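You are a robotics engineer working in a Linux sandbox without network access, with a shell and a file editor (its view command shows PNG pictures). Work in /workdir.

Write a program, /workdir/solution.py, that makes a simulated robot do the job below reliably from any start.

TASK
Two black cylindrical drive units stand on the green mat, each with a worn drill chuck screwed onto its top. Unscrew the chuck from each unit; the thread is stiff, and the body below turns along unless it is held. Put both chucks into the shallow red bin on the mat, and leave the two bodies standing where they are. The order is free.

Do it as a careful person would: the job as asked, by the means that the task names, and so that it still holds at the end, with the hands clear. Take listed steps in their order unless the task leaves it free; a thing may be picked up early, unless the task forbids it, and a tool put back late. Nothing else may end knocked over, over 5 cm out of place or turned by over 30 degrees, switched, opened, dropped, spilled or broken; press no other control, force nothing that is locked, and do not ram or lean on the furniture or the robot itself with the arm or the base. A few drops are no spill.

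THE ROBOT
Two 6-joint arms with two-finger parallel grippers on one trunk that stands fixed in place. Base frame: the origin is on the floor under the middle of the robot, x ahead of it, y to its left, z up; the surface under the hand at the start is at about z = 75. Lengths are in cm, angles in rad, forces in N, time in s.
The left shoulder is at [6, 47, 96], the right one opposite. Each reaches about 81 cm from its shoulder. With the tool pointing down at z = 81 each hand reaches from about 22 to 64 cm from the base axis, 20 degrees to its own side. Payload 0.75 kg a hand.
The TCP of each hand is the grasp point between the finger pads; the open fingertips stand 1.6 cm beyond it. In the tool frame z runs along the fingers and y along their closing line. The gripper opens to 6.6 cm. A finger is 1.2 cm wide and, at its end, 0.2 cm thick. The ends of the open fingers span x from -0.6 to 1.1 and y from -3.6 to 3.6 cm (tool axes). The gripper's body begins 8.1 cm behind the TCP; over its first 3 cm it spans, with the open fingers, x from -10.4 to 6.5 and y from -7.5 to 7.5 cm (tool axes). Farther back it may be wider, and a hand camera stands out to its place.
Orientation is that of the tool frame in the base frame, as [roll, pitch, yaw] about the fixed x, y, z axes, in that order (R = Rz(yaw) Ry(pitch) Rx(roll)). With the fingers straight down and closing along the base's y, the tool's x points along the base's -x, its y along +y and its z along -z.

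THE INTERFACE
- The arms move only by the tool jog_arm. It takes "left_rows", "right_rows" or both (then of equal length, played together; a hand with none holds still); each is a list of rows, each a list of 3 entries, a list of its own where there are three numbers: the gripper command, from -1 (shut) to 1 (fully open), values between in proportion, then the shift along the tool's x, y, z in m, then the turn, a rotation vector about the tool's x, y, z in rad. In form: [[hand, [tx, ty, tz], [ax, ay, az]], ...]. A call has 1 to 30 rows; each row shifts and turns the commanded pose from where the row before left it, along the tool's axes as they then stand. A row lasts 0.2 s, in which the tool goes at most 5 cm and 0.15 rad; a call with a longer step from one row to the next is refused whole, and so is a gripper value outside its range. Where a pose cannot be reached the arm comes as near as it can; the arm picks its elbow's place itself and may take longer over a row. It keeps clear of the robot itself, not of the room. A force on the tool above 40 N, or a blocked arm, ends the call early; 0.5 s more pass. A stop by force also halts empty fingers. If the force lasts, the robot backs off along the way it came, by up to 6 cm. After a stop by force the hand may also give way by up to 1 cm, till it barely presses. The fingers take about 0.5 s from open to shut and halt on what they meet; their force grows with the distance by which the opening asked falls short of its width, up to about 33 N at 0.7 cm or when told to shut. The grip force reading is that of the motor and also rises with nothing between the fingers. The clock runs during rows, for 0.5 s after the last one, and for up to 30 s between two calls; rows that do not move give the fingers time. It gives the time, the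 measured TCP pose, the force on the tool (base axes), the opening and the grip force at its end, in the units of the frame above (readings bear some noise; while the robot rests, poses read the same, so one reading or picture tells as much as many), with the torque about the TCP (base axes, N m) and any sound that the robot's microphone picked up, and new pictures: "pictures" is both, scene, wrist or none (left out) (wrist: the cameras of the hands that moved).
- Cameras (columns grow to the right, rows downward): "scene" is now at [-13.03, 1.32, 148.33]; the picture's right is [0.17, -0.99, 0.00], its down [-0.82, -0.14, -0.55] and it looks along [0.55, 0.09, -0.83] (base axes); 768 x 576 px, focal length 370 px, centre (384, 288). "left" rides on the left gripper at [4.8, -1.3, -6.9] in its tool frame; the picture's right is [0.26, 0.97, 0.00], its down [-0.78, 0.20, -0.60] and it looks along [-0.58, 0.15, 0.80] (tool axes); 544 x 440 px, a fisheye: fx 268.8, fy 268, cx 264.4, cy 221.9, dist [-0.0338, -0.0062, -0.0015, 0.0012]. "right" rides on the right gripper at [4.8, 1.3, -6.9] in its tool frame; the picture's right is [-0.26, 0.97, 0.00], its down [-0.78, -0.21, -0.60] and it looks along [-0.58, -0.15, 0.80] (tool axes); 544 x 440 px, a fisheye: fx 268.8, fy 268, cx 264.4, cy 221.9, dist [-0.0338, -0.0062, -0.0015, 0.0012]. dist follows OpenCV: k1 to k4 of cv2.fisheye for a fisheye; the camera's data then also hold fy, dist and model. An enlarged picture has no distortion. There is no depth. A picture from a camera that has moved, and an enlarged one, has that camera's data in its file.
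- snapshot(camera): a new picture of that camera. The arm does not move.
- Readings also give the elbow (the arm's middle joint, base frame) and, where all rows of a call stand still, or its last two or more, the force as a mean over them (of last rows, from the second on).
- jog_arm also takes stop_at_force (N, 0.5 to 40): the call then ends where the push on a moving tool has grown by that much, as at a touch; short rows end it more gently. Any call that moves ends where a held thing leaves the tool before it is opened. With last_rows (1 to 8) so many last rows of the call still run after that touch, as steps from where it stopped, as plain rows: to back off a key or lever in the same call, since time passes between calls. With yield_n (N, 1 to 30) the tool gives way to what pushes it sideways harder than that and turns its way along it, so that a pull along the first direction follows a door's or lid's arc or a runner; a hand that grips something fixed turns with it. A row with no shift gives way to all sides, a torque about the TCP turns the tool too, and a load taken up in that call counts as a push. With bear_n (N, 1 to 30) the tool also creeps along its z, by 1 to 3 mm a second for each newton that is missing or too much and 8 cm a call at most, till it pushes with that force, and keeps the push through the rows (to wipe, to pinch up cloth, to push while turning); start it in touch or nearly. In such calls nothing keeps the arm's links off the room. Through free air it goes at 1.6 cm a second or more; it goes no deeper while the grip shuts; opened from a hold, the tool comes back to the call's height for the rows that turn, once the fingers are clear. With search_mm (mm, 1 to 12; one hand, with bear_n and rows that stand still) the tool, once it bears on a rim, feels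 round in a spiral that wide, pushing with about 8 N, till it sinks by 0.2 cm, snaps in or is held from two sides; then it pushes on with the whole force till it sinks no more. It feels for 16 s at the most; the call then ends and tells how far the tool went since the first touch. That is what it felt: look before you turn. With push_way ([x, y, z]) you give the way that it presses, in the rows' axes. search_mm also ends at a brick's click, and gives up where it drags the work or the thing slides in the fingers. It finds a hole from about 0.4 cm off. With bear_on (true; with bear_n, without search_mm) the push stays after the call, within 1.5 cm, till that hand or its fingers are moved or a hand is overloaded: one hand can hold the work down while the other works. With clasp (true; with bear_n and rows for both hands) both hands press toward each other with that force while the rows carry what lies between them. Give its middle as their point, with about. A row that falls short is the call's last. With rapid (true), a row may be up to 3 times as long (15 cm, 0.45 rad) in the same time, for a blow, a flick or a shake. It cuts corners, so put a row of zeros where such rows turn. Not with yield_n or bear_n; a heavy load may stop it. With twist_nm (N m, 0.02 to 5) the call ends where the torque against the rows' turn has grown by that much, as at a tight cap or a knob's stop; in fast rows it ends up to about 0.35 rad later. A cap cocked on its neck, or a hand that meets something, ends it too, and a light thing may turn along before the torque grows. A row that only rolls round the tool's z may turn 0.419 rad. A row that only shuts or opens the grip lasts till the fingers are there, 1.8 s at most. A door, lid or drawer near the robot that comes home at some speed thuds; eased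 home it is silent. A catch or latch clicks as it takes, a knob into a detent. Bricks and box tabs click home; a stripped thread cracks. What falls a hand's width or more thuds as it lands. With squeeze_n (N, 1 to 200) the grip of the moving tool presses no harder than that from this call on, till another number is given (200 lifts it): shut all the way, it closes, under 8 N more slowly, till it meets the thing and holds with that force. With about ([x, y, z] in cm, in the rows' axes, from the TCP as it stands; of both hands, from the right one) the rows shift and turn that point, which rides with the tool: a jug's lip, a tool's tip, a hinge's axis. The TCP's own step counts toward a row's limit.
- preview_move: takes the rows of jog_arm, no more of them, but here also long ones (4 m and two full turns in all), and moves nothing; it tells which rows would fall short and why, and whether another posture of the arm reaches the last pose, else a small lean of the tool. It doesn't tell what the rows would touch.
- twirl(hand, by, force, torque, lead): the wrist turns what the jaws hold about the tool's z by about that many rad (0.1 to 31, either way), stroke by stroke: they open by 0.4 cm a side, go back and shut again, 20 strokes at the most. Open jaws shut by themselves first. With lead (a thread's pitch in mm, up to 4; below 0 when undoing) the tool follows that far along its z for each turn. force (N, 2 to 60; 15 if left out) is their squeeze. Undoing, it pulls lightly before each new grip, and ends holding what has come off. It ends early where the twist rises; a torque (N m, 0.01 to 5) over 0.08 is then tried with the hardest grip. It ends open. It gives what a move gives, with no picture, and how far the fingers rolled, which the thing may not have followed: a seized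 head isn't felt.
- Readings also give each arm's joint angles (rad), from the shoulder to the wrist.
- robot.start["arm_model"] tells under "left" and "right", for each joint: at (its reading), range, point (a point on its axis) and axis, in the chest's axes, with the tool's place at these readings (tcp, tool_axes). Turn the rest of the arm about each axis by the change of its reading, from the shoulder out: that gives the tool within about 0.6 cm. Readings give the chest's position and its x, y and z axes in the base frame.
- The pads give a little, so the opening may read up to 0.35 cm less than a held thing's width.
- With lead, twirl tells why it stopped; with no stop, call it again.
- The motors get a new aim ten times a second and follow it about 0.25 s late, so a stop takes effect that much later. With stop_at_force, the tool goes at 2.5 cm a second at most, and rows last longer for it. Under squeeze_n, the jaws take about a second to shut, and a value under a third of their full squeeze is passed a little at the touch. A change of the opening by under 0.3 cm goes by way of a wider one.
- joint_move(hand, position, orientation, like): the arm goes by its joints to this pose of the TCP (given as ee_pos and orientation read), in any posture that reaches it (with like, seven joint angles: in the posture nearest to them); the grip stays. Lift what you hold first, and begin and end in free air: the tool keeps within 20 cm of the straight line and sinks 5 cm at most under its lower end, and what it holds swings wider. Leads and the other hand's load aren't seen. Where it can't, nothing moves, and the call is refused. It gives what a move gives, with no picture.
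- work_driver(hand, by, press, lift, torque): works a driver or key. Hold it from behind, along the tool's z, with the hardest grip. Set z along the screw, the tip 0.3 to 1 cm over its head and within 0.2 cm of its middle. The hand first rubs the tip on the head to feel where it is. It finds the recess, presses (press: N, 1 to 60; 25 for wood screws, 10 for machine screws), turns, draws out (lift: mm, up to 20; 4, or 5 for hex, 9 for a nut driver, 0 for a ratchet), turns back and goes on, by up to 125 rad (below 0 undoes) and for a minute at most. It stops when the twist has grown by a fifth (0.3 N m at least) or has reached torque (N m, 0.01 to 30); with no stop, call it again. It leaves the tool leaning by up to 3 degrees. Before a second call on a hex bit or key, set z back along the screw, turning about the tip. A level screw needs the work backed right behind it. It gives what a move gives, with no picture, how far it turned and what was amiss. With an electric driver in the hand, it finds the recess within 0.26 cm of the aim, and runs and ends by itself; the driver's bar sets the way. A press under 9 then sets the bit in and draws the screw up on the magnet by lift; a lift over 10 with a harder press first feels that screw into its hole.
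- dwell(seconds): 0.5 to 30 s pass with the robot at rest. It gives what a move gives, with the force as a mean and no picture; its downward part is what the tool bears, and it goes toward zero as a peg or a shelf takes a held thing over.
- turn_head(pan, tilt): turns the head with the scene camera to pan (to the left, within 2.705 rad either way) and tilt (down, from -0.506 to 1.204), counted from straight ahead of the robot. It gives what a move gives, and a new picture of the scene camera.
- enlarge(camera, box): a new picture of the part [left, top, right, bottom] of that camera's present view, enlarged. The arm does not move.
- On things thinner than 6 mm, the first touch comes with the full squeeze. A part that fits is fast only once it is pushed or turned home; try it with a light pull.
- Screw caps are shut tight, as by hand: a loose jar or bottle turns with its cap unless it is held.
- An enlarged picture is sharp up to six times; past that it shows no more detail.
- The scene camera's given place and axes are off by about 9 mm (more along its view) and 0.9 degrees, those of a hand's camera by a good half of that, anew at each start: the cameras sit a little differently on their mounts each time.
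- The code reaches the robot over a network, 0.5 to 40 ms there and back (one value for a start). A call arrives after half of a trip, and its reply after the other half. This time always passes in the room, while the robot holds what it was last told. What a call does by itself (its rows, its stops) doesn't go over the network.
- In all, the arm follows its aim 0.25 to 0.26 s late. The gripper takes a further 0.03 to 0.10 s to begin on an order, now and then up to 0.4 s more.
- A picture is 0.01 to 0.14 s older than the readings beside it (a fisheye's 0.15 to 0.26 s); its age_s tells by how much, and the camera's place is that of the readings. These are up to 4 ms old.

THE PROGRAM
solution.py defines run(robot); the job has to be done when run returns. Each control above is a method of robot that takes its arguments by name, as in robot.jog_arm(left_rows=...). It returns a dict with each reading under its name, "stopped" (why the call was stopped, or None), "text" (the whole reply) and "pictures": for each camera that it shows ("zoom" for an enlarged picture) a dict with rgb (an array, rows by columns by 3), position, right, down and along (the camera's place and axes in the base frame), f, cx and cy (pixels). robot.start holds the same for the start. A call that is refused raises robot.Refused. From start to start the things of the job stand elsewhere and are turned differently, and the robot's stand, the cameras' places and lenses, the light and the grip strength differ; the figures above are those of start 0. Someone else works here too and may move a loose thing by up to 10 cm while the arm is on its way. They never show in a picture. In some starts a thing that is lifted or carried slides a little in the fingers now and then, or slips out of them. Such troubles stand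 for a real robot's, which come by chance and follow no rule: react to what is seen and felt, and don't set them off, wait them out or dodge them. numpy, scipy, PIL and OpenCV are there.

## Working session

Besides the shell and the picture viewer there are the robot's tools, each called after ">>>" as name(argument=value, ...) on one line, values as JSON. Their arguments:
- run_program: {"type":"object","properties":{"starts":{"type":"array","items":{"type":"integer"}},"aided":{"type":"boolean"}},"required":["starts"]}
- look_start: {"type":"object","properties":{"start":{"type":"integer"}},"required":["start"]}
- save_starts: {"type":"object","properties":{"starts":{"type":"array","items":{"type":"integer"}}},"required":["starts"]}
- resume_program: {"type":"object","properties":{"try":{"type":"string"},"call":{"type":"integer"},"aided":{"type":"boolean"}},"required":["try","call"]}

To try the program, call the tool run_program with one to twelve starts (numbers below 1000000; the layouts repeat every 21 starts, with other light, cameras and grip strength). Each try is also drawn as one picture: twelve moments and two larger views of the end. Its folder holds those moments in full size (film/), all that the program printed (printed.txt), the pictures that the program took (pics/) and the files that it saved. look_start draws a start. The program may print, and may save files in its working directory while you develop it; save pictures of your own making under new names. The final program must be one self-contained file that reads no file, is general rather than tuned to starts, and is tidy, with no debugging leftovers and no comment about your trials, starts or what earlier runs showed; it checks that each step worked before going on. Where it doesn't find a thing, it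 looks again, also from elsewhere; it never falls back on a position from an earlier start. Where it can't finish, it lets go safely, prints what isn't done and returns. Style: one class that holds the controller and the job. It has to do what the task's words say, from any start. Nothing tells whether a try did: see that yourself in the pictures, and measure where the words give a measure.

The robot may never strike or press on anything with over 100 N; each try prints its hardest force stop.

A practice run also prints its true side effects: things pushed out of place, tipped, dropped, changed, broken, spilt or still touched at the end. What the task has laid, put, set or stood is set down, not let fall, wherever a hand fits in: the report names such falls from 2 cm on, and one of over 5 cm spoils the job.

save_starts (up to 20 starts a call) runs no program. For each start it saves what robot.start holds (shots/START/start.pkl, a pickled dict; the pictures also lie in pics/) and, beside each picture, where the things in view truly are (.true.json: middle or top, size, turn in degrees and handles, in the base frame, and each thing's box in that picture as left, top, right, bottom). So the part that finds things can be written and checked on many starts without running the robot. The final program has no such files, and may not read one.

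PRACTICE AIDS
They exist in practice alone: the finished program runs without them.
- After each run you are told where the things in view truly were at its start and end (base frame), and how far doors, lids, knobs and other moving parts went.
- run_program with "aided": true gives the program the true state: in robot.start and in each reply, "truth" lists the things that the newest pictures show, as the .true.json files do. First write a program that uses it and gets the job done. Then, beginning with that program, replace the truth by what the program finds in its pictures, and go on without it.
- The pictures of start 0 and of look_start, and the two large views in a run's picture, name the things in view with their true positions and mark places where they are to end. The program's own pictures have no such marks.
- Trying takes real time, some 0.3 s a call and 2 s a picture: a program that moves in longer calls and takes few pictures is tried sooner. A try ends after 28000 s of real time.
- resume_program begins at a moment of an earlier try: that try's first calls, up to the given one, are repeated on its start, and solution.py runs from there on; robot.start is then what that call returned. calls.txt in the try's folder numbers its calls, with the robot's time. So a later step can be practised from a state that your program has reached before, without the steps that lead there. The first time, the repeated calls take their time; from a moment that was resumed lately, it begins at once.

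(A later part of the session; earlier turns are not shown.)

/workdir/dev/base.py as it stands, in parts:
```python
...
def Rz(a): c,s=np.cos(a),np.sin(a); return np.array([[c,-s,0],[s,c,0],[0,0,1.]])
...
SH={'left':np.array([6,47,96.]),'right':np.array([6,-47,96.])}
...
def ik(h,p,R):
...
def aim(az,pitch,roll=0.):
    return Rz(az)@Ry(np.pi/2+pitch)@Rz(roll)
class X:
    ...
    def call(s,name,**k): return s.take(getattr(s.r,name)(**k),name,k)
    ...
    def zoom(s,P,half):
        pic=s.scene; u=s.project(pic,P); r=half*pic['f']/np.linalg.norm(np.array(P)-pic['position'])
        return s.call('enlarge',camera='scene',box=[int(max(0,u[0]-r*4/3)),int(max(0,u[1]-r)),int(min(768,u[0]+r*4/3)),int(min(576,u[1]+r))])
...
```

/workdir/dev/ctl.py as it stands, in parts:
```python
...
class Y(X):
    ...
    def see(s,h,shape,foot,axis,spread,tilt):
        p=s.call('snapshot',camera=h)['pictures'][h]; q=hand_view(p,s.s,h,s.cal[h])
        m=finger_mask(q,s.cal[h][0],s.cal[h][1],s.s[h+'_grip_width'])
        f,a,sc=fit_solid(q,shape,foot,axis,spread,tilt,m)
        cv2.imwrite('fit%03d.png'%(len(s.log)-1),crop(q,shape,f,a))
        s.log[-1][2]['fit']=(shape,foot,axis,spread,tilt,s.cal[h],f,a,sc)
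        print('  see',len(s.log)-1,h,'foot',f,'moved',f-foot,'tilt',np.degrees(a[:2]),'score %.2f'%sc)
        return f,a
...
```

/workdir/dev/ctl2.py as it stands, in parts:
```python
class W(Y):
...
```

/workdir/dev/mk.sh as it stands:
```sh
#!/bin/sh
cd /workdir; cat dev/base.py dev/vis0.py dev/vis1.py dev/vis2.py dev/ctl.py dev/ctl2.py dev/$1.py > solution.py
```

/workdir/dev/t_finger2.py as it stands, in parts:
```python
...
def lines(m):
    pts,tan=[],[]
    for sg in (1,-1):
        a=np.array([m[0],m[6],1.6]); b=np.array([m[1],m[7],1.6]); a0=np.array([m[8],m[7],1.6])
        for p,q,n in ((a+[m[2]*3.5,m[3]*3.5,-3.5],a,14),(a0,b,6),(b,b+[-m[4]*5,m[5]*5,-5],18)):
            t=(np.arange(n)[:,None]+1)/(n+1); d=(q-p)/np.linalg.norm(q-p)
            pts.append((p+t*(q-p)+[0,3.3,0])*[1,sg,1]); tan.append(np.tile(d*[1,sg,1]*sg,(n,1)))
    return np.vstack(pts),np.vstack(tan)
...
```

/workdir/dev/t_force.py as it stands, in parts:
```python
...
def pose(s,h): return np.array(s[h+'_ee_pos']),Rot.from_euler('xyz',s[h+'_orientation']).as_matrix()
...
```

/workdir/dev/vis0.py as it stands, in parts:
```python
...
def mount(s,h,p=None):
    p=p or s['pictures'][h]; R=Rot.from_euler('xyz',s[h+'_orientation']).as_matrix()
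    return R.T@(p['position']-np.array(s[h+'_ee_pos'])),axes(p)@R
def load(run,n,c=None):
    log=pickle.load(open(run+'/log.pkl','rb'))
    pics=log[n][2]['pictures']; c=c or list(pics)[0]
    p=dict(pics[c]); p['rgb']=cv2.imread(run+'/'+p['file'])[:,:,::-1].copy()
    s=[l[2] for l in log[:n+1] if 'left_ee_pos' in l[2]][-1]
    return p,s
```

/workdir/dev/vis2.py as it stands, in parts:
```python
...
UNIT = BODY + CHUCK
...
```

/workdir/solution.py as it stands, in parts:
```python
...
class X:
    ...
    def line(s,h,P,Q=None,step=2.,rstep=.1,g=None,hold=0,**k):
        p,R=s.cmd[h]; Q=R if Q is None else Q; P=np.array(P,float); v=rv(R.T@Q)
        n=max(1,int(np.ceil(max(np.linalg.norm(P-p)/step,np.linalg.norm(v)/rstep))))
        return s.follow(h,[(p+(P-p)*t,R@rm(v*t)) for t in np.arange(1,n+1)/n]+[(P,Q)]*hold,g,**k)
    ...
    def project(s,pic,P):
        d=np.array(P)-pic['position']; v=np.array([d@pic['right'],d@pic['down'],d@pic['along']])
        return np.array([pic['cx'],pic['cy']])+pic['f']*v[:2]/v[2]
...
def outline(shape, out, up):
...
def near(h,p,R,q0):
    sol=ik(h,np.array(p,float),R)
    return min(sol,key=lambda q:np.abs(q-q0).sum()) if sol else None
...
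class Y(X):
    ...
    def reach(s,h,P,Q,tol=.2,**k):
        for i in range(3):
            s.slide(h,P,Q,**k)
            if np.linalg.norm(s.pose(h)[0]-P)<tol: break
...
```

View /workdir/pics/g.png

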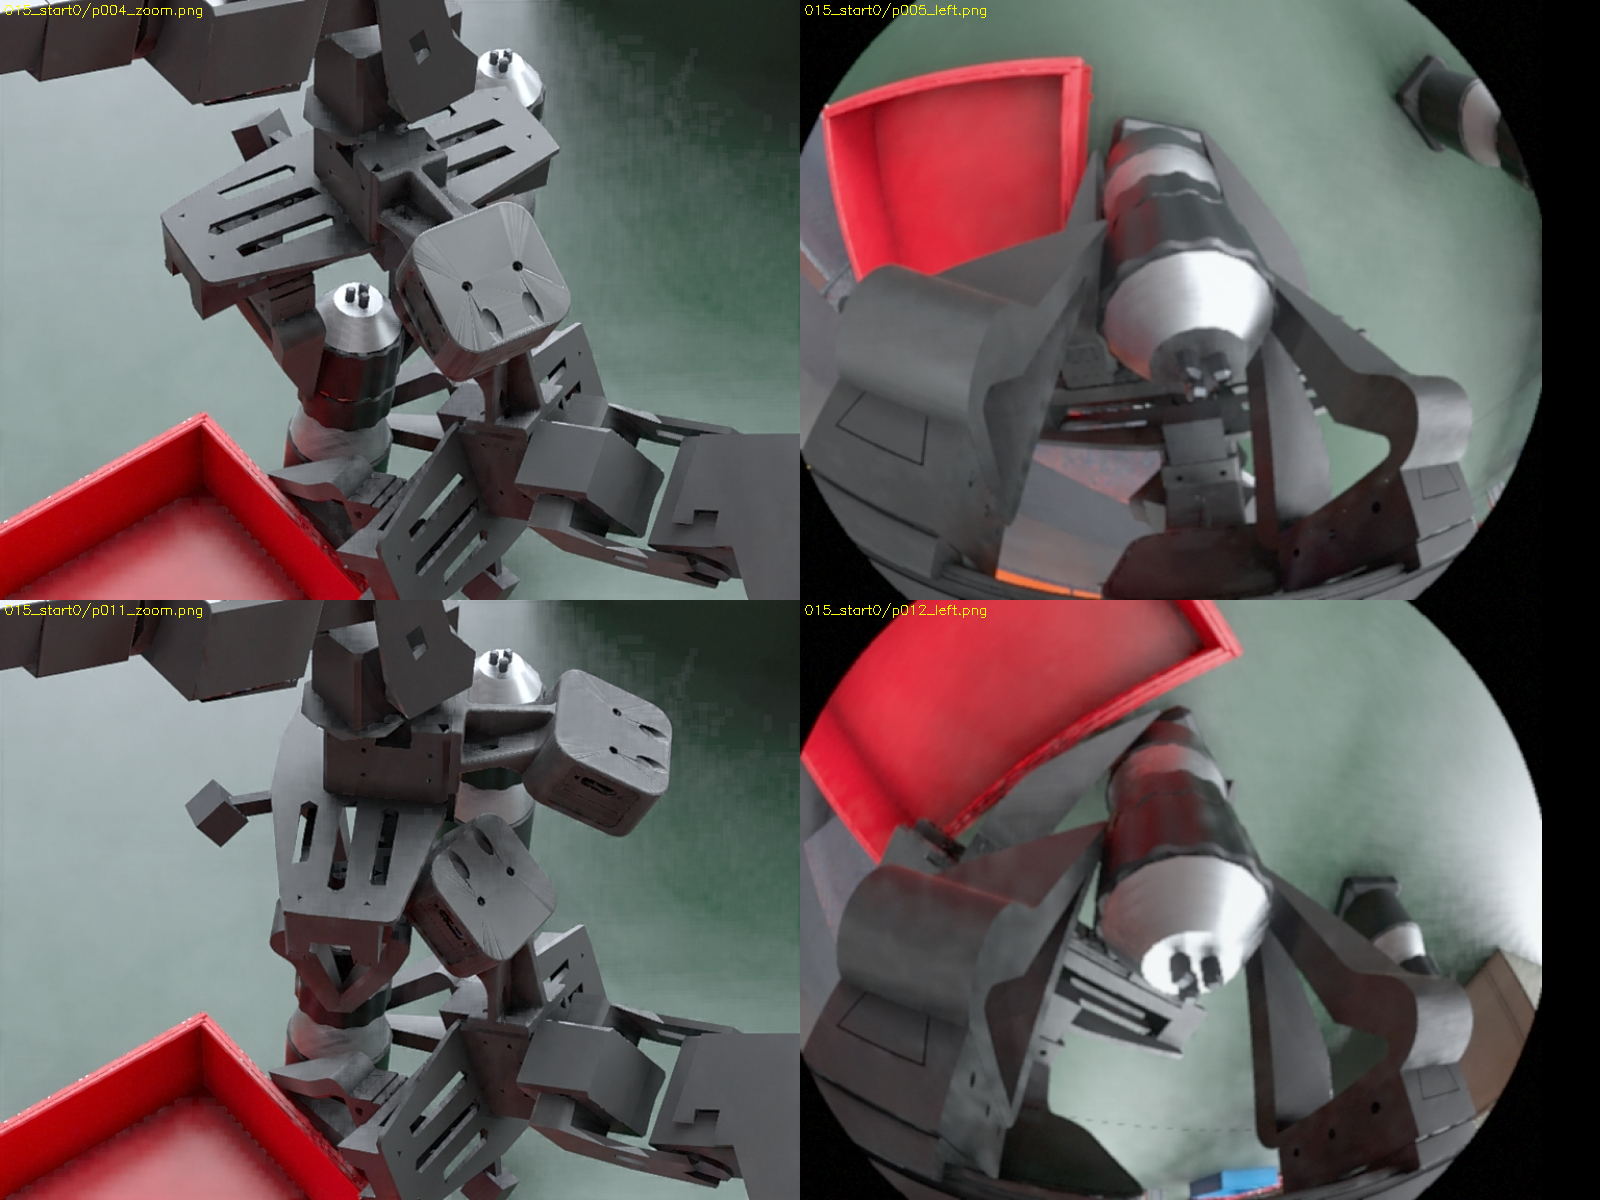

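```bash
cd /workdir; cat > dev/e10.py <<'EOF'
def run(robot):
    x=W(robot); h='right'; o='left'; x.g[h]=-1; x.cal[o]=(np.array([5.04,-1.31,-6.89]),mount(robot.start,o)[1])
    def roll(a,g):
        n=int(abs(a)/.2)+1; return [[g,[0,0,0],[0,0,a/n]]]*n
    def go(rows,tag=None):
        x.call('jog_arm',left_rows=rows); x.cmd[o]=x.pose(o)
        if tag: print(tag,len(x.log)-1,'p',x.pose(o)[0],'w',x.s['left_grip_width'],'T',x.s['left_wrist_torque'],'| holder',x.pose(h)[0],x.s['right_grip_width'],x.s['right_wrist_torque'][2],end=' ')
    x.call('snapshot',camera='scene'); f,a=np.array([43.77,9.3,74.33]),Z
    go([[1,[0,0,-.006],[0,0,0]]]+roll(.27,1))
    for i in range(40):
        go([[-1,[0,0,0],[0,0,0]]]); go(roll(-.54,-1),'turn')
        x.call('snapshot',camera='scene'); print(*[(*t['centre'],t['yaw'],t['tilt']) for t in x.truth if t['name'][0]!='p' and t['centre'][0]<52])
        if x.s['left_grip_width']<3.5: break
        go([[.75,[0,0,0],[0,0,0]]]); go(roll(.54,.75))
        if i%8==0:
            f,a=x.see(o,UNIT,f,a,.5,.03); p,R=x.pose(o); print('   in tool',R.T@(f+11*a-p),np.degrees(R.T@a)[:2])
    x.zoom(np.array([43.8,7,88]),12); x.call('snapshot',camera=o)
EOF
dev/mk.sh e10
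```

```text
(no output)
```

>>> resume_program(try="runs/011_start0", call=44, aided=true)

```text
start 0: the program ran to its end; ended at 56 s after 18 calls; force stops 0; side effects: drive was pushed out of place; asm rework was pushed out of place; drive is still touched; drive/cap is still touched; picture: runs/016_start0/film.png
truly, at the start (base frame, cm): drive unit middle [59.9, 4.7, 78.6], turned -162.0 degrees; keyless chuck middle [59.9, 4.7, 85.5], turned -162.0 degrees; parts bin middle [39.7, 8.3, 77.3], turned -131.0 degrees; drive unit middle [59.8, -4.4, 78.6], turned -159.0 degrees; keyless chuck middle [59.8, -4.4, 85.5], turned -159.0 degrees
truly, at the end (base frame, cm): drive unit middle [59.9, 4.7, 78.6], turned -162.0 degrees; keyless chuck middle [59.9, 4.7, 85.5], turned -162.0 degrees; parts bin middle [31.9, 14.0, 77.3], turned -134.0 degrees; drive unit middle [42.8, 10.5, 79.2], turned -143.0 degrees; keyless chuck middle [43.8, 11.9, 85.9], turned -6.0 degrees
turn 4 p [44.05  8.53 85.92] w 4.18 T [-0.46, 0.01, -0.17] | holder [41.49 11.66 80.  ] 4.25 0.22 (44.0, 9.5, 78.7, -140.0, 4) (44.3, 9.2, 85.6, -110.0, 4)
  see 8 left foot [43.53  9.42 74.46] moved [-0.24  0.12  0.13] tilt [ 2.24 -1.57] score 0.36
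   in tool [ 1.2  -0.39  0.53] [-1.92  3.39]
turn 10 p [43.86  8.36 86.14] w 3.9 T [-0.93, -0.09, -0.53] | holder [41.39 11.76 80.  ] 4.26 0.74 (43.8, 9.6, 78.8, -139.0, 4) (44.3, 9.8, 85.7, -89.0, 4)
turn 15 p [44.4   8.57 86.55] w 0.0 T [-0.76, -0.24, -0.27] | holder [40.24 12.56 80.31] 4.16 0.08 (42.8, 10.5, 79.2, -143.0, 14) (43.8, 11.9, 85.9, -5.0, 14)
   >> 17 enlarge 5.38 times; it has an f, cx and cy of its own
```

```bash
cd /workdir; cat > dev/lay.py <<'EOF'
import json,glob,numpy as np
def layout(s):
    T={}
    for f in glob.glob(f'/workdir/shots/{s}/pics/*.true.json'):
        d=json.load(open(f))
        for t in (d if isinstance(d,list) else d.get('things',d)): T[(t['name'],tuple(t['centre']))]=t
    U=[np.array(k[1][:2]+(75.,)) for k in T if k[0]=='drive unit']
    B=[t for k,t in T.items() if k[0]=='parts bin' and k[1][2]<80 and k[1][0]<60][0]
    return U,B
EOF
cat > dev/t_lay.py <<'EOF'
exec(open('dev/base.py').read()); exec(open('dev/lay.py').read())
def box(x,y,z,st=1.5):
    g=[np.linspace(a,b,int((b-a)/st)+2) for a,b in (x,y,z)]; return np.stack(np.meshgrid(*g),-1).reshape(-1,3)
HP=np.vstack([box((-3,3),(-7.5,7.5),(-10,-7.2)),box((3.5,6.5),(-2.6,2.6),(-8,-6.5)),box((-11,-3),(-2.3,2.3),(-13.3,-9.4)),box((-3,3),(-3.5,3.5),(-22,-10))]+
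  [np.linspace([a,s*3.4,1.6],[b,s*c,-5],6) for s in(1,-1) for a,b in((0,-2.9),(1,2.9)) for c in (3.8,6.4)])
def clear(P,B,U):
    L=(P-np.array(B['centre']))@Rz(np.radians(B['yaw'])); d=np.abs(L)-np.array(B['size'])/2
    c=np.linalg.norm(d.clip(0),axis=1)+np.minimum(d.max(1),0)
    for u in U: c=np.minimum(c,np.hypot((np.linalg.norm((P-u)[:,:2],axis=1)-2.6).clip(0),(P[:,2]-88.6).clip(0)))
    return c.min()
ph=np.radians(17.5)
for s in range(21):
    U,B=layout(s)
    if s==0: print(B)
    for i,u in enumerate(U):
        for h in SH:
            r=np.linalg.norm((u-SH[h])[:2]); rad=np.arctan2(*(u-SH[h])[1::-1])
            if r>74: continue
            out=''; out2=''
            for al in range(-75,76,5):
                R=aim(rad+np.radians(al),ph); p=u+[0,0,4.5]; sol=ik(h,p,R)
                if not sol or sol[0][2]-BEND<.6: out+=' '; out2+=' '; continue
                c=clear(HP@R.T+p,B,[U[1-i]]); out+='#' if c>2.5 else '+' if c>1.2 else '.'
                d=np.array([np.cos(rad),np.sin(rad),0])
                c=min(clear(HP@R.T+p-d*t,B,[U[1-i]]) for t in np.linspace(0,max(0,r-62),5)); out2+='#' if c>2.5 else '+' if c>1.2 else '.'
            print('%2d u%d %-5s r=%.0f |%s| drag |%s|'%(s,i,h,r,out,out2))
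EOF
python3 dev/t_lay.py
```

```text
{'name': 'parts bin', 'centre': [39.7, 8.3, 77.3], 'size': [20.0, 14.0, 4.5], 'yaw': -131.0, 'tilt': 0, 'foot_top_z': [75.0, 79.6], 'box': [110, 47, 275, 208]}
 0 u0 left  r=69 |       .................       | drag |       .................       |
 0 u1 right r=69 |       ++++#############       | drag |       ++++#############       |
 1 u0 right r=55 |+++++##########################| drag |+++++##########################|
 1 u1 right r=69 |       +................       | drag |       .................       |
 2 u0 left  r=58 | ............................. | drag | ............................. |
 2 u1 left  r=72 |          ...........          | drag |          ...........          |
 2 u1 right r=65 |     ...++################     | drag |     ...++################     |
 3 u0 left  r=57 |################++.............| drag |################++.............|
 3 u1 left  r=65 |     .....................     | drag |     .....................     |
 3 u1 right r=72 |         .............         | drag |         .............         |
 4 u0 left  r=62 |   ######++...+.........+...   | drag |   ######++...+.............   |
 4 u1 left  r=60 |  ..................++#######  | drag |  ..................++#######  |
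 4 u1 right r=68 |       #################       | drag |       #################       |
 5 u0 left  r=64 |    #######################    | drag |    #######################    |
 5 u0 right r=66 |     #######++++++++++####     | drag |     #++..................     |
 5 u1 right r=68 |      #####++++++########      | drag |      ................++#      |
 6 u0 left  r=70 |        ...............        | drag |        ...............        |
 6 u0 right r=71 |         ............+         | drag |         .............         |
 6 u1 left  r=59 | ####################++....... | drag | ####################++....... |
 6 u1 right r=73 |           .........           | drag |           .........           |
 7 u0 left  r=46 |###############################| drag |###############################|
 7 u0 right r=73 |           ++.......           | drag |           .........           |
 7 u1 left  r=71 |         +............         | drag |         .............         |
 7 u1 right r=69 |       .................       | drag |       .................       |
 8 u0 left  r=66 |     #########++..........     | drag |     #########++..........     |
 8 u1 left  r=59 | ..++##+...................... | drag | ..++##+...................... |
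 9 u0 left  r=58 | ############+....+........... | drag | ############+....+........... |
 9 u1 left  r=64 |    .......................    | drag |    .......................    |
10 u0 left  r=70 |        #######+.......        | drag |        #####++........        |
10 u1 right r=52 |..............+################| drag |..............+################|
11 u0 left  r=70 |        #############++        | drag |        #########++....        |
11 u1 right r=67 |      ..........+########      | drag |      ..........+########      |
12 u0 left  r=66 |     #####################     | drag |     #####################     |
12 u1 right r=62 |   #########################   | drag |   #########################   |
13 u0 left  r=73 |           ######+++           | drag |           #####++..           |
13 u0 right r=65 |     ..+....++....+..++...     | drag |     .....................     |
13 u1 right r=56 |..............++###############| drag |..............++###############|
14 u0 left  r=65 |     #########++++++++++++     | drag |     ########++...........     |
14 u1 right r=62 |   ###+#####################   | drag |   ###+#####################   |
15 u0 left  r=58 |##########################+++++| drag |##########################+++++|
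15 u0 right r=74 |            +++.+++            | drag |            .......            |
15 u1 left  r=72 |          ...........          | drag |          ...........          |
15 u1 right r=63 |   .....................++##   | drag |   ......................++#   |
16 u0 left  r=67 |      ...................      | drag |      ...................      |
16 u1 right r=66 |     #####################     | drag |     #####################     |
17 u0 left  r=58 | ############+++++.++...+++... | drag | ############+++++.++...+++... |
17 u1 left  r=69 |       #################       | drag |       ................+       |
17 u1 right r=70 |        ###############        | drag |        ###############        |
18 u0 left  r=66 |     ############++...+...     | drag |     ############++.......     |
18 u1 right r=53 |###############################| drag |###############################|
19 u0 left  r=67 |      ###################      | drag |      ###################      |
19 u1 right r=68 |       ++++++++++#######       | drag |       .................       |
20 u0 left  r=58 | ............................. | drag | ............................. |
20 u1 left  r=65 |     .....................     | drag |     .....................     |
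20 u1 right r=64 |    ...++##################    | drag |    ...++##################    |
```

```bash
mkdir -p /workdir/src; cd /workdir/src; cat > a_kin.py <<'EOF'
"""Unscrew the chucks from two drive units, lay them in the red bin and leave the bodies in their places.

Lengths are in cm, angles in rad.  The foot of a part is the point of its axis that would lie on the
mat if it were part of a standing unit.
"""
import cv2
import numpy as np
from scipy.spatial.transform import Rotation

# ---------------------------------------------------------------- geometry

UP = np.array([0., 0., 1.])
MAT = 75.


def norm(v):
    return np.linalg.norm(v, axis=-1)


def unit(v):
    return v / (norm(v)[..., None] + 1e-12)


def turn(vector):
    return Rotation.from_rotvec(vector).as_matrix()


def turn_vector(matrix):
    return Rotation.from_matrix(matrix).as_rotvec()


def about_y(a):
    c, s = np.cos(a), np.sin(a)
    return np.array([[c, 0, s], [0, 1., 0], [-s, 0, c]])


def about_z(a):
    c, s = np.cos(a), np.sin(a)
    return np.array([[c, -s, 0], [s, c, 0], [0, 0, 1.]])


def leaning(axis):
    """The shortest turn that takes the vertical to this axis."""
    return turn(unit(np.cross(UP, axis)) * np.arccos(np.clip(axis[2], -1, 1)))


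def pointing(heading, pitch):
    """Tool axes with the fingers toward heading, pitched down, and a level closing line."""
    return about_z(heading) @ about_y(np.pi / 2 + pitch)


def heading_of(v):
    return np.arctan2(v[1], v[0])


def between(start, end, step=2., angle=.1):
    """Evenly spaced poses on the straight way from start to end, without the first."""
    (p, R), (P, Q) = start, end
    v = turn_vector(R.T @ Q)
    n = int(max(norm(P - p) / step, norm(v) / angle)) + 1
    return [(p + (P - p) * k / n, R @ turn(v * k / n)) for k in range(1, n + 1)]


# ---------------------------------------------------------------- the arms

OTHER = {'left': 'right', 'right': 'left'}
SHOULDER = {'left': np.array([6., 47., 96.]), 'right': np.array([6., -47., 96.])}
JOINT_SIGN = {'left': np.array([-1., 1, 1, -1, 1, -1]), 'right': np.ones(6)}
UPPER_ARM, BEND, FOREARM, HAND = np.hypot(5.955, 30), np.arctan2(5.955, 30), 30., 19.97
JOINT_MIN = np.array([-3., -1.8, .04, -3., -1.8, -3.])
JOINT_MAX = np.array([3., 1.2, 3.05, 3., 2.15, 3.])
STIFFNESS = np.array([100., 155., 230., 23., 37., 12.])         # N m / rad
FRICTION_BACK = np.array([-.5, -3.9, -2.1, -.28, -.28, -.13])    # N m at which a joint starts to move
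FRICTION_ON = np.array([.5, 2.3, 2.1, .28, .28, .13])


def links(hand, q):
    """Elbow, wrist, TCP and tool axes at these joint angles."""
    waist = about_z(q[0])
    elbow = SHOULDER[hand] + (waist @ about_y(q[1] + BEND))[:, 2] * UPPER_ARM
    fore = waist @ about_y(q[1] + q[2])
    wrist = elbow + fore[:, 2] * FOREARM
    R = fore @ about_z(q[3]) @ about_y(q[4]) @ about_z(q[5])
    return elbow, wrist, wrist + HAND * R[:, 2], R


def forward(hand, q):
    return links(hand, q)[2:]


def jacobian(hand, q, link):
    """Metres per rad that the wrist (link 1) or the TCP (link 2) moves with each joint."""
    return np.array([links(hand, q + d)[link] - links(hand, q)[link] for d in np.eye(6) * 1e-5]) * 1e3


def postures(hand, p, R):
    """The joint angles of both wrist postures for a pose, whatever their limits."""
    w = p - HAND * R[:, 2] - SHOULDER[hand]
    c = (w @ w - UPPER_ARM ** 2 - FOREARM ** 2) / (2 * UPPER_ARM * FOREARM)
    if abs(c) > 1:
        return []
    bend, waist = np.arccos(c), heading_of(w)
    upper = np.arctan2(norm(w[:2]), w[2]) - np.arctan2(FOREARM * np.sin(bend), UPPER_ARM + FOREARM * c)
    M = (about_z(waist) @ about_y(upper + bend)).T @ R
    return [np.array([waist, upper - BEND, bend + BEND, np.arctan2(s * M[1, 2], s * M[0, 2]),
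                      s * np.arccos(np.clip(M[2, 2], -1, 1)), np.arctan2(s * M[2, 1], -s * M[2, 0])]) for s in (1, -1)]


def joint_path(hand, poses, q):
    """The joint angles that follow these poses on from q, or None if one is out of reach."""
    path = []
    for pose in poses:
        found = postures(hand, *pose)
        if not found:
            return None
        q = min(found, key=lambda option: np.abs(option - q).sum())
        path.append(q)
    return np.array(path)


EOF
cat > b_vis.py <<'EOF'
# ---------------------------------------------------------------- pictures

def camera_axes(picture):
    return np.array([picture['right'], picture['down'], picture['along']])


def lens(picture, v):
    """Pixels of points given in the camera's frame."""
    if 'dist' not in picture:
        return [picture['cx'], picture['cy']] + picture['f'] * v[..., :2] / v[..., 2:]
    r = np.hypot(v[..., 0], v[..., 1]) + 1e-9
    t, k = np.arctan2(r, v[..., 2]), picture['dist']
    d = t * np.polyval([*k[::-1], 1], t * t) / r
    return np.stack([picture['cx'] + picture['f'] * d * v[..., 0], picture['cy'] + picture['fy'] * d * v[..., 1]], -1)


def project(picture, points):
    return lens(picture, (points - np.asarray(picture['position'])) @ camera_axes(picture).T)


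def sample(image, at):
    flat = at.reshape(at.shape[0], -1, 2).astype(np.float32)
    return cv2.remap(image, flat, None, cv2.INTER_LINEAR).reshape(at.shape[:-1] + image.shape[2:])


def edge_maps(rgb, blur, hidden):
    """Direction of the edges, with and without sign, scaled by the strongest edge nearby."""
    image = cv2.GaussianBlur(np.log(rgb.astype(np.float32) + 15), (0, 0), blur)
    gx, gy = cv2.Sobel(image, -1, 1, 0) * (blur / 8), cv2.Sobel(image, -1, 0, 1) * (blur / 8)
    xx, yy, xy = (gx * gx).mean(2), (gy * gy).mean(2), (gx * gy).mean(2)
    size = 2 * int(1.5 * blur + .5) + 1
    peak = cv2.dilate(xx + yy, np.ones((size, size), np.uint8)) + .03 ** 2
    maps = np.dstack([(xx - yy) / peak, 2 * xy / peak, gx.mean(2) / np.sqrt(peak), gy.mean(2) / np.sqrt(peak)])
    maps[hidden] = 0
    return maps.astype(np.float32)


def edge_match(maps, at, normal, polarity):
    m, nx, ny = sample(maps, at), normal[..., 0], normal[..., 1]
    plain = m[..., 0] * (nx * nx - ny * ny) + m[..., 1] * 2 * nx * ny
    signed = (m[..., 2] * nx + m[..., 3] * ny) * polarity
    return np.where(polarity == 0, plain, signed * np.abs(signed))


def fit(picture, place, outline, spread, blurs, tries=4000, seeds=40):
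    """The parameters that lay a model's outline on the picture's edges, and how well it lies there.

    place(x, points) gives model points in the camera's frame for each row of x.  outline(x) gives
    the edge points, their tangents, the sign of each edge and some points that must look dark.
    """
    spread = np.asarray(spread, float)
    hidden = picture.get('hidden', np.zeros(picture['rgb'].shape[:2], bool))
    shown = (~hidden).astype(np.float32)
    bright = np.clip((cv2.GaussianBlur(picture['rgb'].astype(np.float32).mean(2), (0, 0), 1.5) - 90) / 60, 0, 1) * shown
    x = np.random.default_rng(0).normal(size=(tries, len(spread))) * spread
    x[0] = 0
    points, tangents, polarity, dark = outline(x[0])

    def contour(x):
        at = lens(picture, place(x, points))
        way = unit(lens(picture, place(x, points + .05 * tangents)) - at)
        return at, way[..., ::-1] * [1, -1]

    def score(x):
        at, normal = contour(x)
        s = edge_match(maps, at, normal, polarity).mean(1) / np.maximum(sample(shown, at).mean(1), .7)
        if len(dark):
            s -= .6 * sample(bright, lens(picture, place(x, dark))).mean(1)
        return s - .005 * ((x / spread) ** 2).sum(1)

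    for level, blur in enumerate(blurs):
        maps = edge_maps(picture['rgb'], blur, hidden)
        if level == 0:
            scores = np.concatenate([score(part) for part in np.array_split(x, 1 + tries // 1500)])
        x = x[np.argsort(-scores)[:600]]
        marks, keep = lens(picture, place(x, points[::10])), [0]
        for i in range(1, len(x)):
            if len(keep) < max(seeds >> level, 2) and np.abs(marks[keep] - marks[i]).mean((1, 2)).min() > .6 * blur:
                keep.append(i)
        x = x[keep]
        if level:
            points, tangents, polarity, dark = outline(x[0])
        steps = np.linspace(-2.5, 2.5, 15) * blur
        for _ in range(4):
            at, normal = contour(x)
            across = normal[:, :, None]
            match = edge_match(maps, at[:, :, None] + steps[:, None] * across, across, polarity[:, None]).clip(0)
            pull = (match * np.exp(-.5 * (steps / (2.5 * blur)) ** 2)) ** 6
            miss = (pull * steps).sum(2) / (pull.sum(2) + 1e-12)
            weight = match.max(2) / (1 + (miss / blur) ** 2) / blur ** 2
            J = np.stack([((lens(picture, place(x + d, points)) - at) * normal).sum(2) * 100
                          for d in np.diag(spread) / 100], 2)
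            JW = (J * weight[..., None]).transpose(0, 2, 1)
            x = x + spread * np.linalg.solve(JW @ J + np.eye(len(spread)),
                                             JW @ miss[..., None] - (x / spread)[..., None])[..., 0]
        scores = score(x)
    return x[np.argmax(scores)], scores.max()


def fit_mount(picture, place, axes, width):
    """A hand camera's true place and axes in the tool frame, from the fingers that it sees."""
    points, tangents = [], []
    for side in (1, -1):
        for p, q, n in (((1.56, 1.72, -1.9), (.86, .235, 1.6), 14), ((.86, -.05, 1.6), (-.08, -.05, 1.6), 8),
                        ((-.08, -.05, 1.6), (-1.87, .435, -3.4), 16)):
            p, q = (np.add(v, [0, width / 2, 0]) * [1, side, 1] for v in (p, q))
            points += list(np.linspace(p, q, n + 2)[1:-1])
            tangents += [side * unit(q - p)] * n
    model = np.array(points), np.array(tangents), -np.ones(len(points)), []
    x, score = fit(picture, lambda x, at: (at - place - x[:, None, :3]) @ (axes @ turn(x[:, 3:])).transpose(0, 2, 1),
                   lambda x: model, [.5] * 3 + [.006] * 3, (5, 3, 1.5, 1), tries=1500, seeds=16)
    return place + x[:3], axes @ turn(x[3:]), score


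def finger_mask(picture, place, axes, width):
    mask = np.zeros(picture['rgb'].shape[:2], np.uint8)
    corners = np.array([(.9, .25, 1.65), (.9, -.1, 1.65), (-.1, -.1, 1.65), (-.1, .25, 1.65), (2.1, 2.9, -4.2),
                        (3.1, 3.1, -5.4), (3.1, .6, -5.4), (-2.6, .6, -5.4), (-2.6, 3.1, -5.4), (-2, .8, -7), (2.2, .8, -7)])
    for side in (1, -1):
        v = (corners + [0, width / 2, 0]) * [1, side, 1]
        edges = np.linspace(v[:, None], v[None], 5).reshape(-1, 3)
        cv2.fillConvexPoly(mask, cv2.convexHull(lens(picture, (edges - place) @ axes.T).astype(np.int32)), 1)
    return cv2.dilate(mask, np.ones((5, 5), np.uint8)) > 0


# Profiles of the parts: height, radius, and the edge that shows there going upward
# (1 dark to bright, -1 bright to dark, 0 either, None no edge).
BODY = [(1.8, 2.29, None), (5.05, 2.29, None), (5.15, 2.2, 1), (7.15, 1.5, 0)]
CHUCK = [(7.3, 2.04, 0), (9.2, 2.05, 0), (11.9, 2.08, None), (12., 1.88, 1), (13.1, .9, 0)]
UNIT = BODY[:-1] + [(7.15, 1.5, -1), (7.3, 2.04, -1)] + CHUCK[1:]


def solid_outline(shape, out, up):
    """The outline of a round part for an eye at (out, 0, up) in the part's own frame."""
    h, r = np.array([ring[:2] for ring in shape]).T
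    edges = []
    for i in range(len(h) - 1):
        c = (r[i] + (r[i + 1] - r[i]) / (h[i + 1] - h[i]) * (up - h[i])) / out
        if abs(c) < 1 and h[i + 1] - h[i] > .5:
            for a in (np.arccos(c), -np.arccos(c)):
                p, q = (np.array([r[k] * np.cos(a), r[k] * np.sin(a), h[k]]) for k in (i, i + 1))
                edges += [(at, unit(q - p), 0) for at in np.linspace(p, q, int((h[i + 1] - h[i]) * 3) + 3)[1:-1]]
    for z, radius, sign in shape:
        if sign is not None:
            edges += [([radius * np.cos(a), radius * np.sin(a), z], [-np.sin(a), np.cos(a), 0], sign)
                      for a in np.linspace(-np.pi, np.pi, int(radius * 16), endpoint=False)]
    points, tangents, polarity = (np.array(column) for column in zip(*edges))
    dark = np.array([[np.interp(z, h, r) * np.cos(a), np.interp(z, h, r) * np.sin(a), z]
                     for z in (2.5, 3.5, 4.5, 8, 10, 11) if h[0] < z < h[-1] for a in (-.9, -.45, 0, .45, .9)])

    def visible(at):
        way = at[:, None] + np.geomspace(.3, 14, 24)[:, None] * unit([out, 0, up] - at)[:, None]
        return (norm(way[..., :2]) > np.interp(way[..., 2], h, r, -1, -1) - .05).all(1)

    seen = visible(points)
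    return points[seen], tangents[seen], polarity[seen], dark[visible(dark)]


def facing(foot, axis, eye):
    """A part's frame with x toward the eye, and how far out and up the eye is in it."""
    up = ((eye - foot) * axis).sum(-1, keepdims=True)
    out = eye - foot - up * axis
    return np.stack([unit(out), np.cross(axis, unit(out)), axis], -2), norm(out), up[..., 0]


def fit_solid(picture, shape, foot, axis, spread, tilt, **options):
    """Foot, axis and score of a round part expected within spread (cm) and tilt of this place."""
    eye, axes = np.asarray(picture['position']), camera_axes(picture)
    middle = (shape[0][0] + shape[-1][0]) / 2
    across = facing(foot, axis, eye)[0][:2]

    def pose(x):
        tilted = unit(axis + x[..., 3:] @ across)
        return foot + x[..., :3] + middle * (axis - tilted), tilted

    def place(x, points):
        feet, tilted = pose(x)
        return points @ (facing(feet, tilted, eye)[0] @ axes.T) + ((feet - eye) @ axes.T)[:, None]

    scale = picture['f'] / norm(foot + middle * axis - eye)
    x, score = fit(picture, place, lambda x: solid_outline(shape, *facing(*pose(x), eye)[1:]),
                   np.r_[np.broadcast_to(spread, 3), tilt, tilt], [max(b * scale, .9) for b in (.35, .2, .11, .06)], **options)
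    return *pose(x), score


EOF
cat > c_plan.py <<'EOF'
# ---------------------------------------------------------------- room for the hand

def block(x, y, z):
    return np.stack(np.meshgrid(*(np.linspace(a, b, int((b - a) / 2.2) + 2) for a, b in (x, y, z))), -1).reshape(-1, 3)


HAND_POINTS = np.vstack([
    block((-3, 3), (-7.5, 7.5), (-10, -7.2)),           # rail
    block((3.5, 6.5), (-2.6, 2.6), (-8, -6.5)),         # camera
    block((-11, -3), (-2.3, 2.3), (-13.3, -9.4)),       # bracket
    block((-3, 3), (-3.5, 3.5), (-22, -10)),            # wrist
    *(np.linspace([tip, side * 3.4, 1.6], [root, side * wide, -5], 5)
      for side in (1, -1) for tip, root in ((0, -2.9), (1, 2.9)) for wide in (3.8, 6.4))])
BIN_HALF = np.array([10., 7., 2.25])


def gaps(points, tray, things):
    """How far each point is from the bin and from the things on the mat."""
    d = np.abs((points - tray['at'] - BIN_HALF * UP) @ about_z(tray['yaw'])) - BIN_HALF
    gap = norm(d.clip(0)) + np.minimum(d.max(-1), 0)
    for thing in things:
        low, high = thing['shape'][0][0], thing['shape'][-1][0] + .5
        along = ((points - thing['foot']) @ thing['axis']).clip(low - 1.8, high - 2.)
        gap = np.minimum(gap, norm(points - thing['foot'] - along[..., None] * thing['axis']) - 2.6)
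    return gap


def arm_points(hand, q):
    elbow, wrist, p, R = links(hand, q)
    return np.vstack([HAND_POINTS @ R.T + p, np.linspace(wrist, elbow, 8) - 3.5 * UP])


def strain(path):
    """Above zero where a joint path nears a limit, a straight elbow or a straight wrist."""
    if path is None:
        return np.inf
    return max((JOINT_MIN + .1 - path).max(), (path - JOINT_MAX + .03).max(), .85 - path[:, 2].min(),
               .28 - np.abs(path[:, 4]).min(), np.abs(np.diff(path, axis=0)).max(initial=0) - 1.)


EOF
cat > d_ctl.py <<'EOF'
class Trouble(Exception):
    """A step did not work."""


class Job:
    def __init__(self, robot):
        self.robot, self.state = robot, robot.start
        self.command = {hand: self.pose(hand) for hand in OTHER}
        self.opening = {hand: 1. for hand in OTHER}
        self.load = {hand: 0. for hand in OTHER}
        self.mount = {}

    # ------------------------------------------------------------ readings

    def call(self, name, **arguments):
        reply = getattr(self.robot, name)(**arguments)
        if 'left_ee_pos' in reply:
            self.state = reply
        return reply

    def pose(self, hand):
        return np.array(self.state[hand + '_ee_pos']), Rotation.from_euler('xyz', self.state[hand + '_orientation']).as_matrix()

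    def joints(self, hand):
        return np.delete(self.state[hand + '_joint angles'], 2) * JOINT_SIGN[hand]

    def width(self, hand):
        return self.state[hand + '_grip_width']

    # ------------------------------------------------------------ moving

    def play(self, hand, poses, **options):
        """Command these poses, one a row or slower.  Returns why it was stopped, if it was."""
        rows, at = [], self.command[hand]
        for pose in poses:
            for p, R in between(at, pose, 4.8, .145):
                rows.append([self.opening[hand], (at[1].T @ (p - at[0]) / 100).tolist(), turn_vector(at[1].T @ R).tolist()])
                at = p, R
        for first in range(0, len(rows), 30):
            reply = self.call('jog_arm', **{hand + '_rows': rows[first:first + 30]}, **options)
            if reply['stopped'] or 'now the measured' in reply['text']:
                self.command[hand] = self.pose(hand)
                return reply['stopped'] or 'blocked'
        self.command[hand] = at
        return None

    def glide(self, hand, path, load=None, **options):
        """Follow joint angles, each joint led by its friction, and end with the joints at ease."""
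        q = self.joints(hand)
        load = self.load[hand] if load is None else load
        at_wrist = jacobian(hand, q, 1)
        lead = -at_wrist @ (self.state[hand + '_ft_force'] + load * UP) / STIFFNESS
        ease = joint_path(hand, [self.command[hand]], q)[0] - q - lead
        ease += (jacobian(hand, q, 2) - at_wrist) @ UP * (load - self.load[hand]) / STIFFNESS
        self.load[hand] = load
        back, on = (np.array([FRICTION_BACK, FRICTION_ON]) + np.outer([-.03, .2], [0, 1, 0, 0, 0, 0]) * load) / STIFFNESS
        poses = []
        for goal in path:
            d, q = 10 * (goal - q), goal
            lead = np.where(d > 0, np.maximum(lead, np.minimum(on, lead + d)), np.minimum(lead, np.maximum(back, lead + d)))
            poses.append(forward(hand, q + ease + lead))
        return self.play(hand, poses + poses[-1:] * 2 + [forward(hand, q + ease)], **options)

    def follow(self, hand, *stations, step=2., **options):
        """Go through these poses in straight lines."""
        stations = [self.pose(hand), *stations]
        poses = [pose for a, b in zip(stations, stations[1:]) for pose in between(a, b, step)]
        path = joint_path(hand, poses, self.joints(hand))
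        if path is None or (path < JOINT_MIN).any() or (path > JOINT_MAX).any():
            raise Trouble('a pose is out of reach')
        return self.glide(hand, path, **options)

    def goto(self, hand, *stations, within=.25, **options):
        """Like follow, and then correct till the hand is at the last pose."""
        for _ in range(4):
            stopped = self.follow(hand, *stations, **options)
            (p, R), (P, Q) = self.pose(hand), stations[-1]
            miss = max(norm(P - p), 12 * norm(turn_vector(R.T @ Q)))
            if miss < within:
                return
            if stopped:
                ahead = np.argmin([norm(station[0] - p) for station in stations])
                stations = stations[ahead:]
            else:
                stations = stations[-1:]
        if miss > within + 1:
            raise Trouble(f'the {hand} hand does not get to its pose')

    def travel(self, hand, q):
        """Change posture in free air."""
        p, R = forward(hand, q)
        reply = self.call('joint_move', hand=hand, position=p.tolist(), orientation=Rotation.from_matrix(R).as_euler('xyz').tolist(),
                          like=np.insert(q * JOINT_SIGN[hand], 2, 0).tolist())
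        self.command[hand] = self.pose(hand) if reply['stopped'] else (p, R)

    def grip(self, hand, opening):
        self.opening[hand] = opening
        self.play(hand, [self.command[hand]])

    # ------------------------------------------------------------ hand cameras

    def calibrate(self, hand, picture):
        p, R = self.pose(hand)
        *self.mount[hand], score = fit_mount(picture, R.T @ (picture['position'] - p), camera_axes(picture) @ R, self.width(hand))
        return score

    def hand_picture(self, hand):
        picture = dict(self.call('snapshot', camera=hand)['pictures'][hand])
        (p, R), (place, axes) = self.pose(hand), self.mount[hand]
        picture['position'] = p + R @ place
        picture['right'], picture['down'], picture['along'] = axes @ R.T
        picture['hidden'] = finger_mask(picture, place, axes, self.width(hand))
        return picture

    def look(self, hand, shape, foot, axis, spread, tilt):
        return fit_solid(self.hand_picture(hand), shape, foot, axis, spread, tilt)

EOF
cat > z_dbg.py <<'EOF'


# ======== development only
import pickle, time
np.set_printoptions(precision=2, suppress=True, linewidth=200)
def crop(pic, shape, foot, axis, size=300):
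    F, out, up = facing(foot, axis, np.asarray(pic['position'])); P, T, pol, _ = solid_outline(shape, out, up)
    u = project(pic, P @ F + foot)
    c = (u.min(0) + u.max(0)) / 2; r = (u.max(0) - u.min(0)).max() * .7; k = size / 2 / r
    M = np.array([[k, 0, size / 2 - k * c[0]], [0, k, size / 2 - k * c[1]]])
    im = cv2.warpAffine((255 * (pic['rgb'][:, :, ::-1] / 255.) ** .7).astype(np.uint8), M, (size, size), flags=cv2.INTER_CUBIC)
    for v, q in zip(u @ M[:, :2].T + M[:, 2], pol): cv2.circle(im, tuple(int(round(t)) for t in v), 1, [(0, 255, 255), (0, 0, 255), (255, 100, 0)][int(q)], -1)
    return im
_fit_solid = fit_solid
def fit_solid(picture, shape, foot, axis, spread, tilt, **k):
    f, a, s = _fit_solid(picture, shape, foot, axis, spread, tilt, **k); d = Dbg.me
    if d is None: return f, a, s
    n = len(d.log) - 1; name = 'U' if shape is UNIT else 'B' if shape is BODY else 'C'
    im = crop(picture, shape, f, a); cv2.putText(im, '%d %s %.2f' % (n, name, s), (3, 14), 0, .5, (0, 255, 0), 1); cv2.imwrite('fit%03d%s.jpg' % (n, name), im)
    d.fits.append((n, {k: v for k, v in picture.items() if k not in ('rgb', 'hidden')}, dict(d.mount), name, foot, axis, spread, tilt, f, a, s))
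    mid = (shape[0][0] + shape[-1][0]) / 2
    print('   fit', n, name, 'foot', f, 'moved', f + mid * a - foot - mid * axis, 'tilt', np.degrees(a[:2]).round(1), 'score %.2f' % s)
    return f, a, s
class Dbg(Job):
    me = None; verbose = True
    def __init__(self, robot):
        Dbg.me = self; self.log = []; self.fits = []; self.truth = []; self.take('start', None, robot.start); super().__init__(robot)
    def take(self, name, args, r):
        if r.get('truth'): self.truth = r['truth']
        pics = {}
        for c, p in (r.get('pictures') or {}).items():
            fn = 'p%03d_%s.png' % (len(self.log), c); cv2.imwrite(fn, p['rgb'][:, :, ::-1], [cv2.IMWRITE_PNG_COMPRESSION, 1]); pics[c] = {k: v for k, v in p.items() if k != 'rgb'}; pics[c]['file'] = fn
            if c == 'scene': self.scene_pic = p
        self.log.append((name, args, {**r, 'pictures': pics}))
        std = ('left_', 'right_', 'chest', 'head', 'clock', 'left joints', 'right joints', 'pictures', 'stops so far', 'taken')
        ex = [l for l in r['text'].split('\n') if not l.startswith(std)]
        if ex and name not in ('start', 'enlarge'): print('   >>', len(self.log) - 1, name, ' | '.join(ex)[:400])
    def call(self, name, **k):
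        r = super().call(name, **k); self.take(name, k, r); return r
    def save(self): pickle.dump(self.log, open('log.pkl', 'wb')); pickle.dump(self.fits, open('fits.pkl', 'wb'))
    def glide(self, hand, path, *a, **k):
        r = super().glide(hand, path, *a, **k); p, R = self.pose(hand); P, Q = forward(hand, path[-1]); q = self.joints(hand)
        if self.verbose: print('  glide', len(self.log) - 1, hand[0], 't%.0f' % self.state['clock'], 'p', p.round(1), 'miss', p - P, 'qmiss', ((q - path[-1]) * 1000).round().astype(int), 'tau', (-jacobian(hand, q, 1) @ self.state[hand + '_ft_force'])[:3].round(1), 'q', q[1:].round(2), 'w', self.width(hand))
        return r
    def tr(self, snap=True, near=None):
        if snap: self.call('snapshot', camera='scene')
        print('   truth', len(self.log) - 1, *['%s %s %d/%d' % (t['name'][0], t['centre'], t['yaw'], t['tilt']) for t in self.truth if t['name'] != 'parts tray' and t['centre'][2] < 112 and t['centre'][0] < 90 and (near is None or norm(np.array(t['centre'][:2]) - near[:2]) < 7.5)])
    def zoom(self, P, half):
        pic = self.scene_pic; u = project(pic, np.array(P, float)); r = half * pic['f'] / norm(np.array(P) - pic['position'])
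        return self.call('enlarge', camera='scene', box=[int(max(0, u[0] - r * 4 / 3)), int(max(0, u[1] - r)), int(min(768, u[0] + r * 4 / 3)), int(min(576, u[1] + r))])
    def true_scene(self):
        self.call('snapshot', camera='scene'); T = self.truth
        b = [t for t in T if t['name'] == 'parts bin' and t['centre'][2] < 80 and t['centre'][0] < 70][0]
        return dict(at=np.r_[b['centre'][:2], MAT], yaw=np.radians(b['yaw'])), [dict(shape=UNIT, foot=np.r_[t['centre'][:2], MAT], axis=UP) for t in T if t['name'] == 'drive unit']
def run(robot):
    x = Dbg(robot)
    try: experiment(x)
    finally: x.save()
EOF
cat > x1.py <<'EOF'
def park(x,h):
    x.travel(h,np.array([.1*(1 if h=='right' else -1),-.35,1.7,0,1.5,0]))
def experiment(x):
    for h in OTHER: print('cal',x.calibrate(h,x.robot.start['pictures'][h]))
    for h in OTHER: park(x,h)
    x.call('turn_head',pan=0.,tilt=.8)
    tray,things=x.true_scene(); best=None; ph=np.radians(45)
    for i,t in enumerate(things):
        for h in OTHER:
            d=t['foot']-SHOULDER[h]; r=norm(d[:2])
            for al in np.radians(np.arange(-60,61,5)):
                R=pointing(heading_of(d)+al,ph); p=t['foot']+4*UP; out=unit(d*[1,1,0])*max(0,r-58)
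                st=[(p-12*R[:,2]+4*UP,R),(p-5*R[:,2],R),(p,R),(p-out,R),(p-out+9*UP,R)]
                for q in postures(h,*st[0]):
                    path=joint_path(h,[z for a,b in zip(st,st[1:]) for z in between(a,b,3)],q)
                    if strain(path)>0: continue
                    c=min(gaps(arm_points(h,k),tray,things[:i]+things[i+1:]).min() for k in path)
                    c=min(c,gaps(t['foot']-out+2*UP,tray,things[:i]+things[i+1:])-3)
                    s=min(c,2)-.1*max(r,58)-.3*abs(al)-.1*abs(q[3])
                    if best is None or s>best[0]: best=s,c,h,t,al,q,heading_of(d)+al,out
    s,c,h,t,al,q,az,out=best; print('plan',h,t['foot'],'alpha',np.degrees(al),'clear',c,'drag',norm(out))
    f,a=t['foot'],UP
    def goal(back,up=0):
        R=leaning(a)@pointing(az,ph); return f+(3.9+up)*a-back*R[:,2]-.3*R[:,0],R
    x.travel(h,q); x.call('dwell',seconds=.5)
    f,a,s=x.look(h,UNIT,f,a,2.5,.06); x.tr(False)
    for back,up,sp in ((9,1.5,.9),(4.5,0,.6)):
        x.goto(h,goal(back,up),within=.5); f,a,s=x.look(h,UNIT,f,a,sp,.025); x.tr(False)
        if s<.15: print('LOST'); x.tr(); return
    x.goto(h,goal(0),step=1); f,a,s=x.look(h,UNIT,f,a,.4,.02); print('off',x.pose(h)[1].T@(goal(0)[0]-x.pose(h)[0]))
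    x.grip(h,-1); x.tr(); p,R=x.pose(h); x.zoom(t['foot']+7*UP,13)
    if norm(out)>.1: x.goto(h,(p-out,R),load=2.5,step=1,within=.6); x.tr()
    p0=p; p=p-out
    x.goto(h,(p+8*UP,R),load=4.8,step=1,within=.6); x.tr()
    q=x.joints(h); sg=1 if h=='left' else -1
    for k in range(4):
        x.glide(h,np.linspace(q,q+[.06*sg,0,0,0,0,0],4)[1:].tolist()+np.linspace(q+[.06*sg,0,0,0,0,0],q,4)[1:].tolist() and np.vstack([np.linspace(q,q+[.1*sg,0,0,0,0,0],5)[1:],np.linspace(q+[.1*sg,0,0,0,0,0],q,5)[1:]])); x.call('dwell',seconds=4); x.tr()
        if x.width(h)<3: print('DROPPED'); x.zoom(t['foot']+7*UP,20); return
    x.goto(h,(p+1.5*UP,R),(p0+1.5*UP,R),step=1,within=.6)
    for k in range(5):
        z=x.pose(h)[0][2]; x.follow(h,(np.r_[p0[:2],z-1.2],R),step=.6)
        if z-x.pose(h)[0][2]<.7: break
    x.glide(h,[x.joints(h)],load=0); x.tr(); x.grip(h,1); x.goto(h,(p0-10*R[:,2]+2*UP,R),within=1); x.tr()
EOF
cat > mk.sh <<'EOF'
#!/bin/sh
cd /workdir/src
if [ "$1" = final ]; then cat [a-h]_*.py y_run.py > ../solution.py; else cat [a-h]_*.py z_dbg.py $1.py > ../solution.py; fi
python3 -m py_compile ../solution.py
EOF
chmod +x mk.sh; ./mk.sh x1
```

```text
(no output)
```

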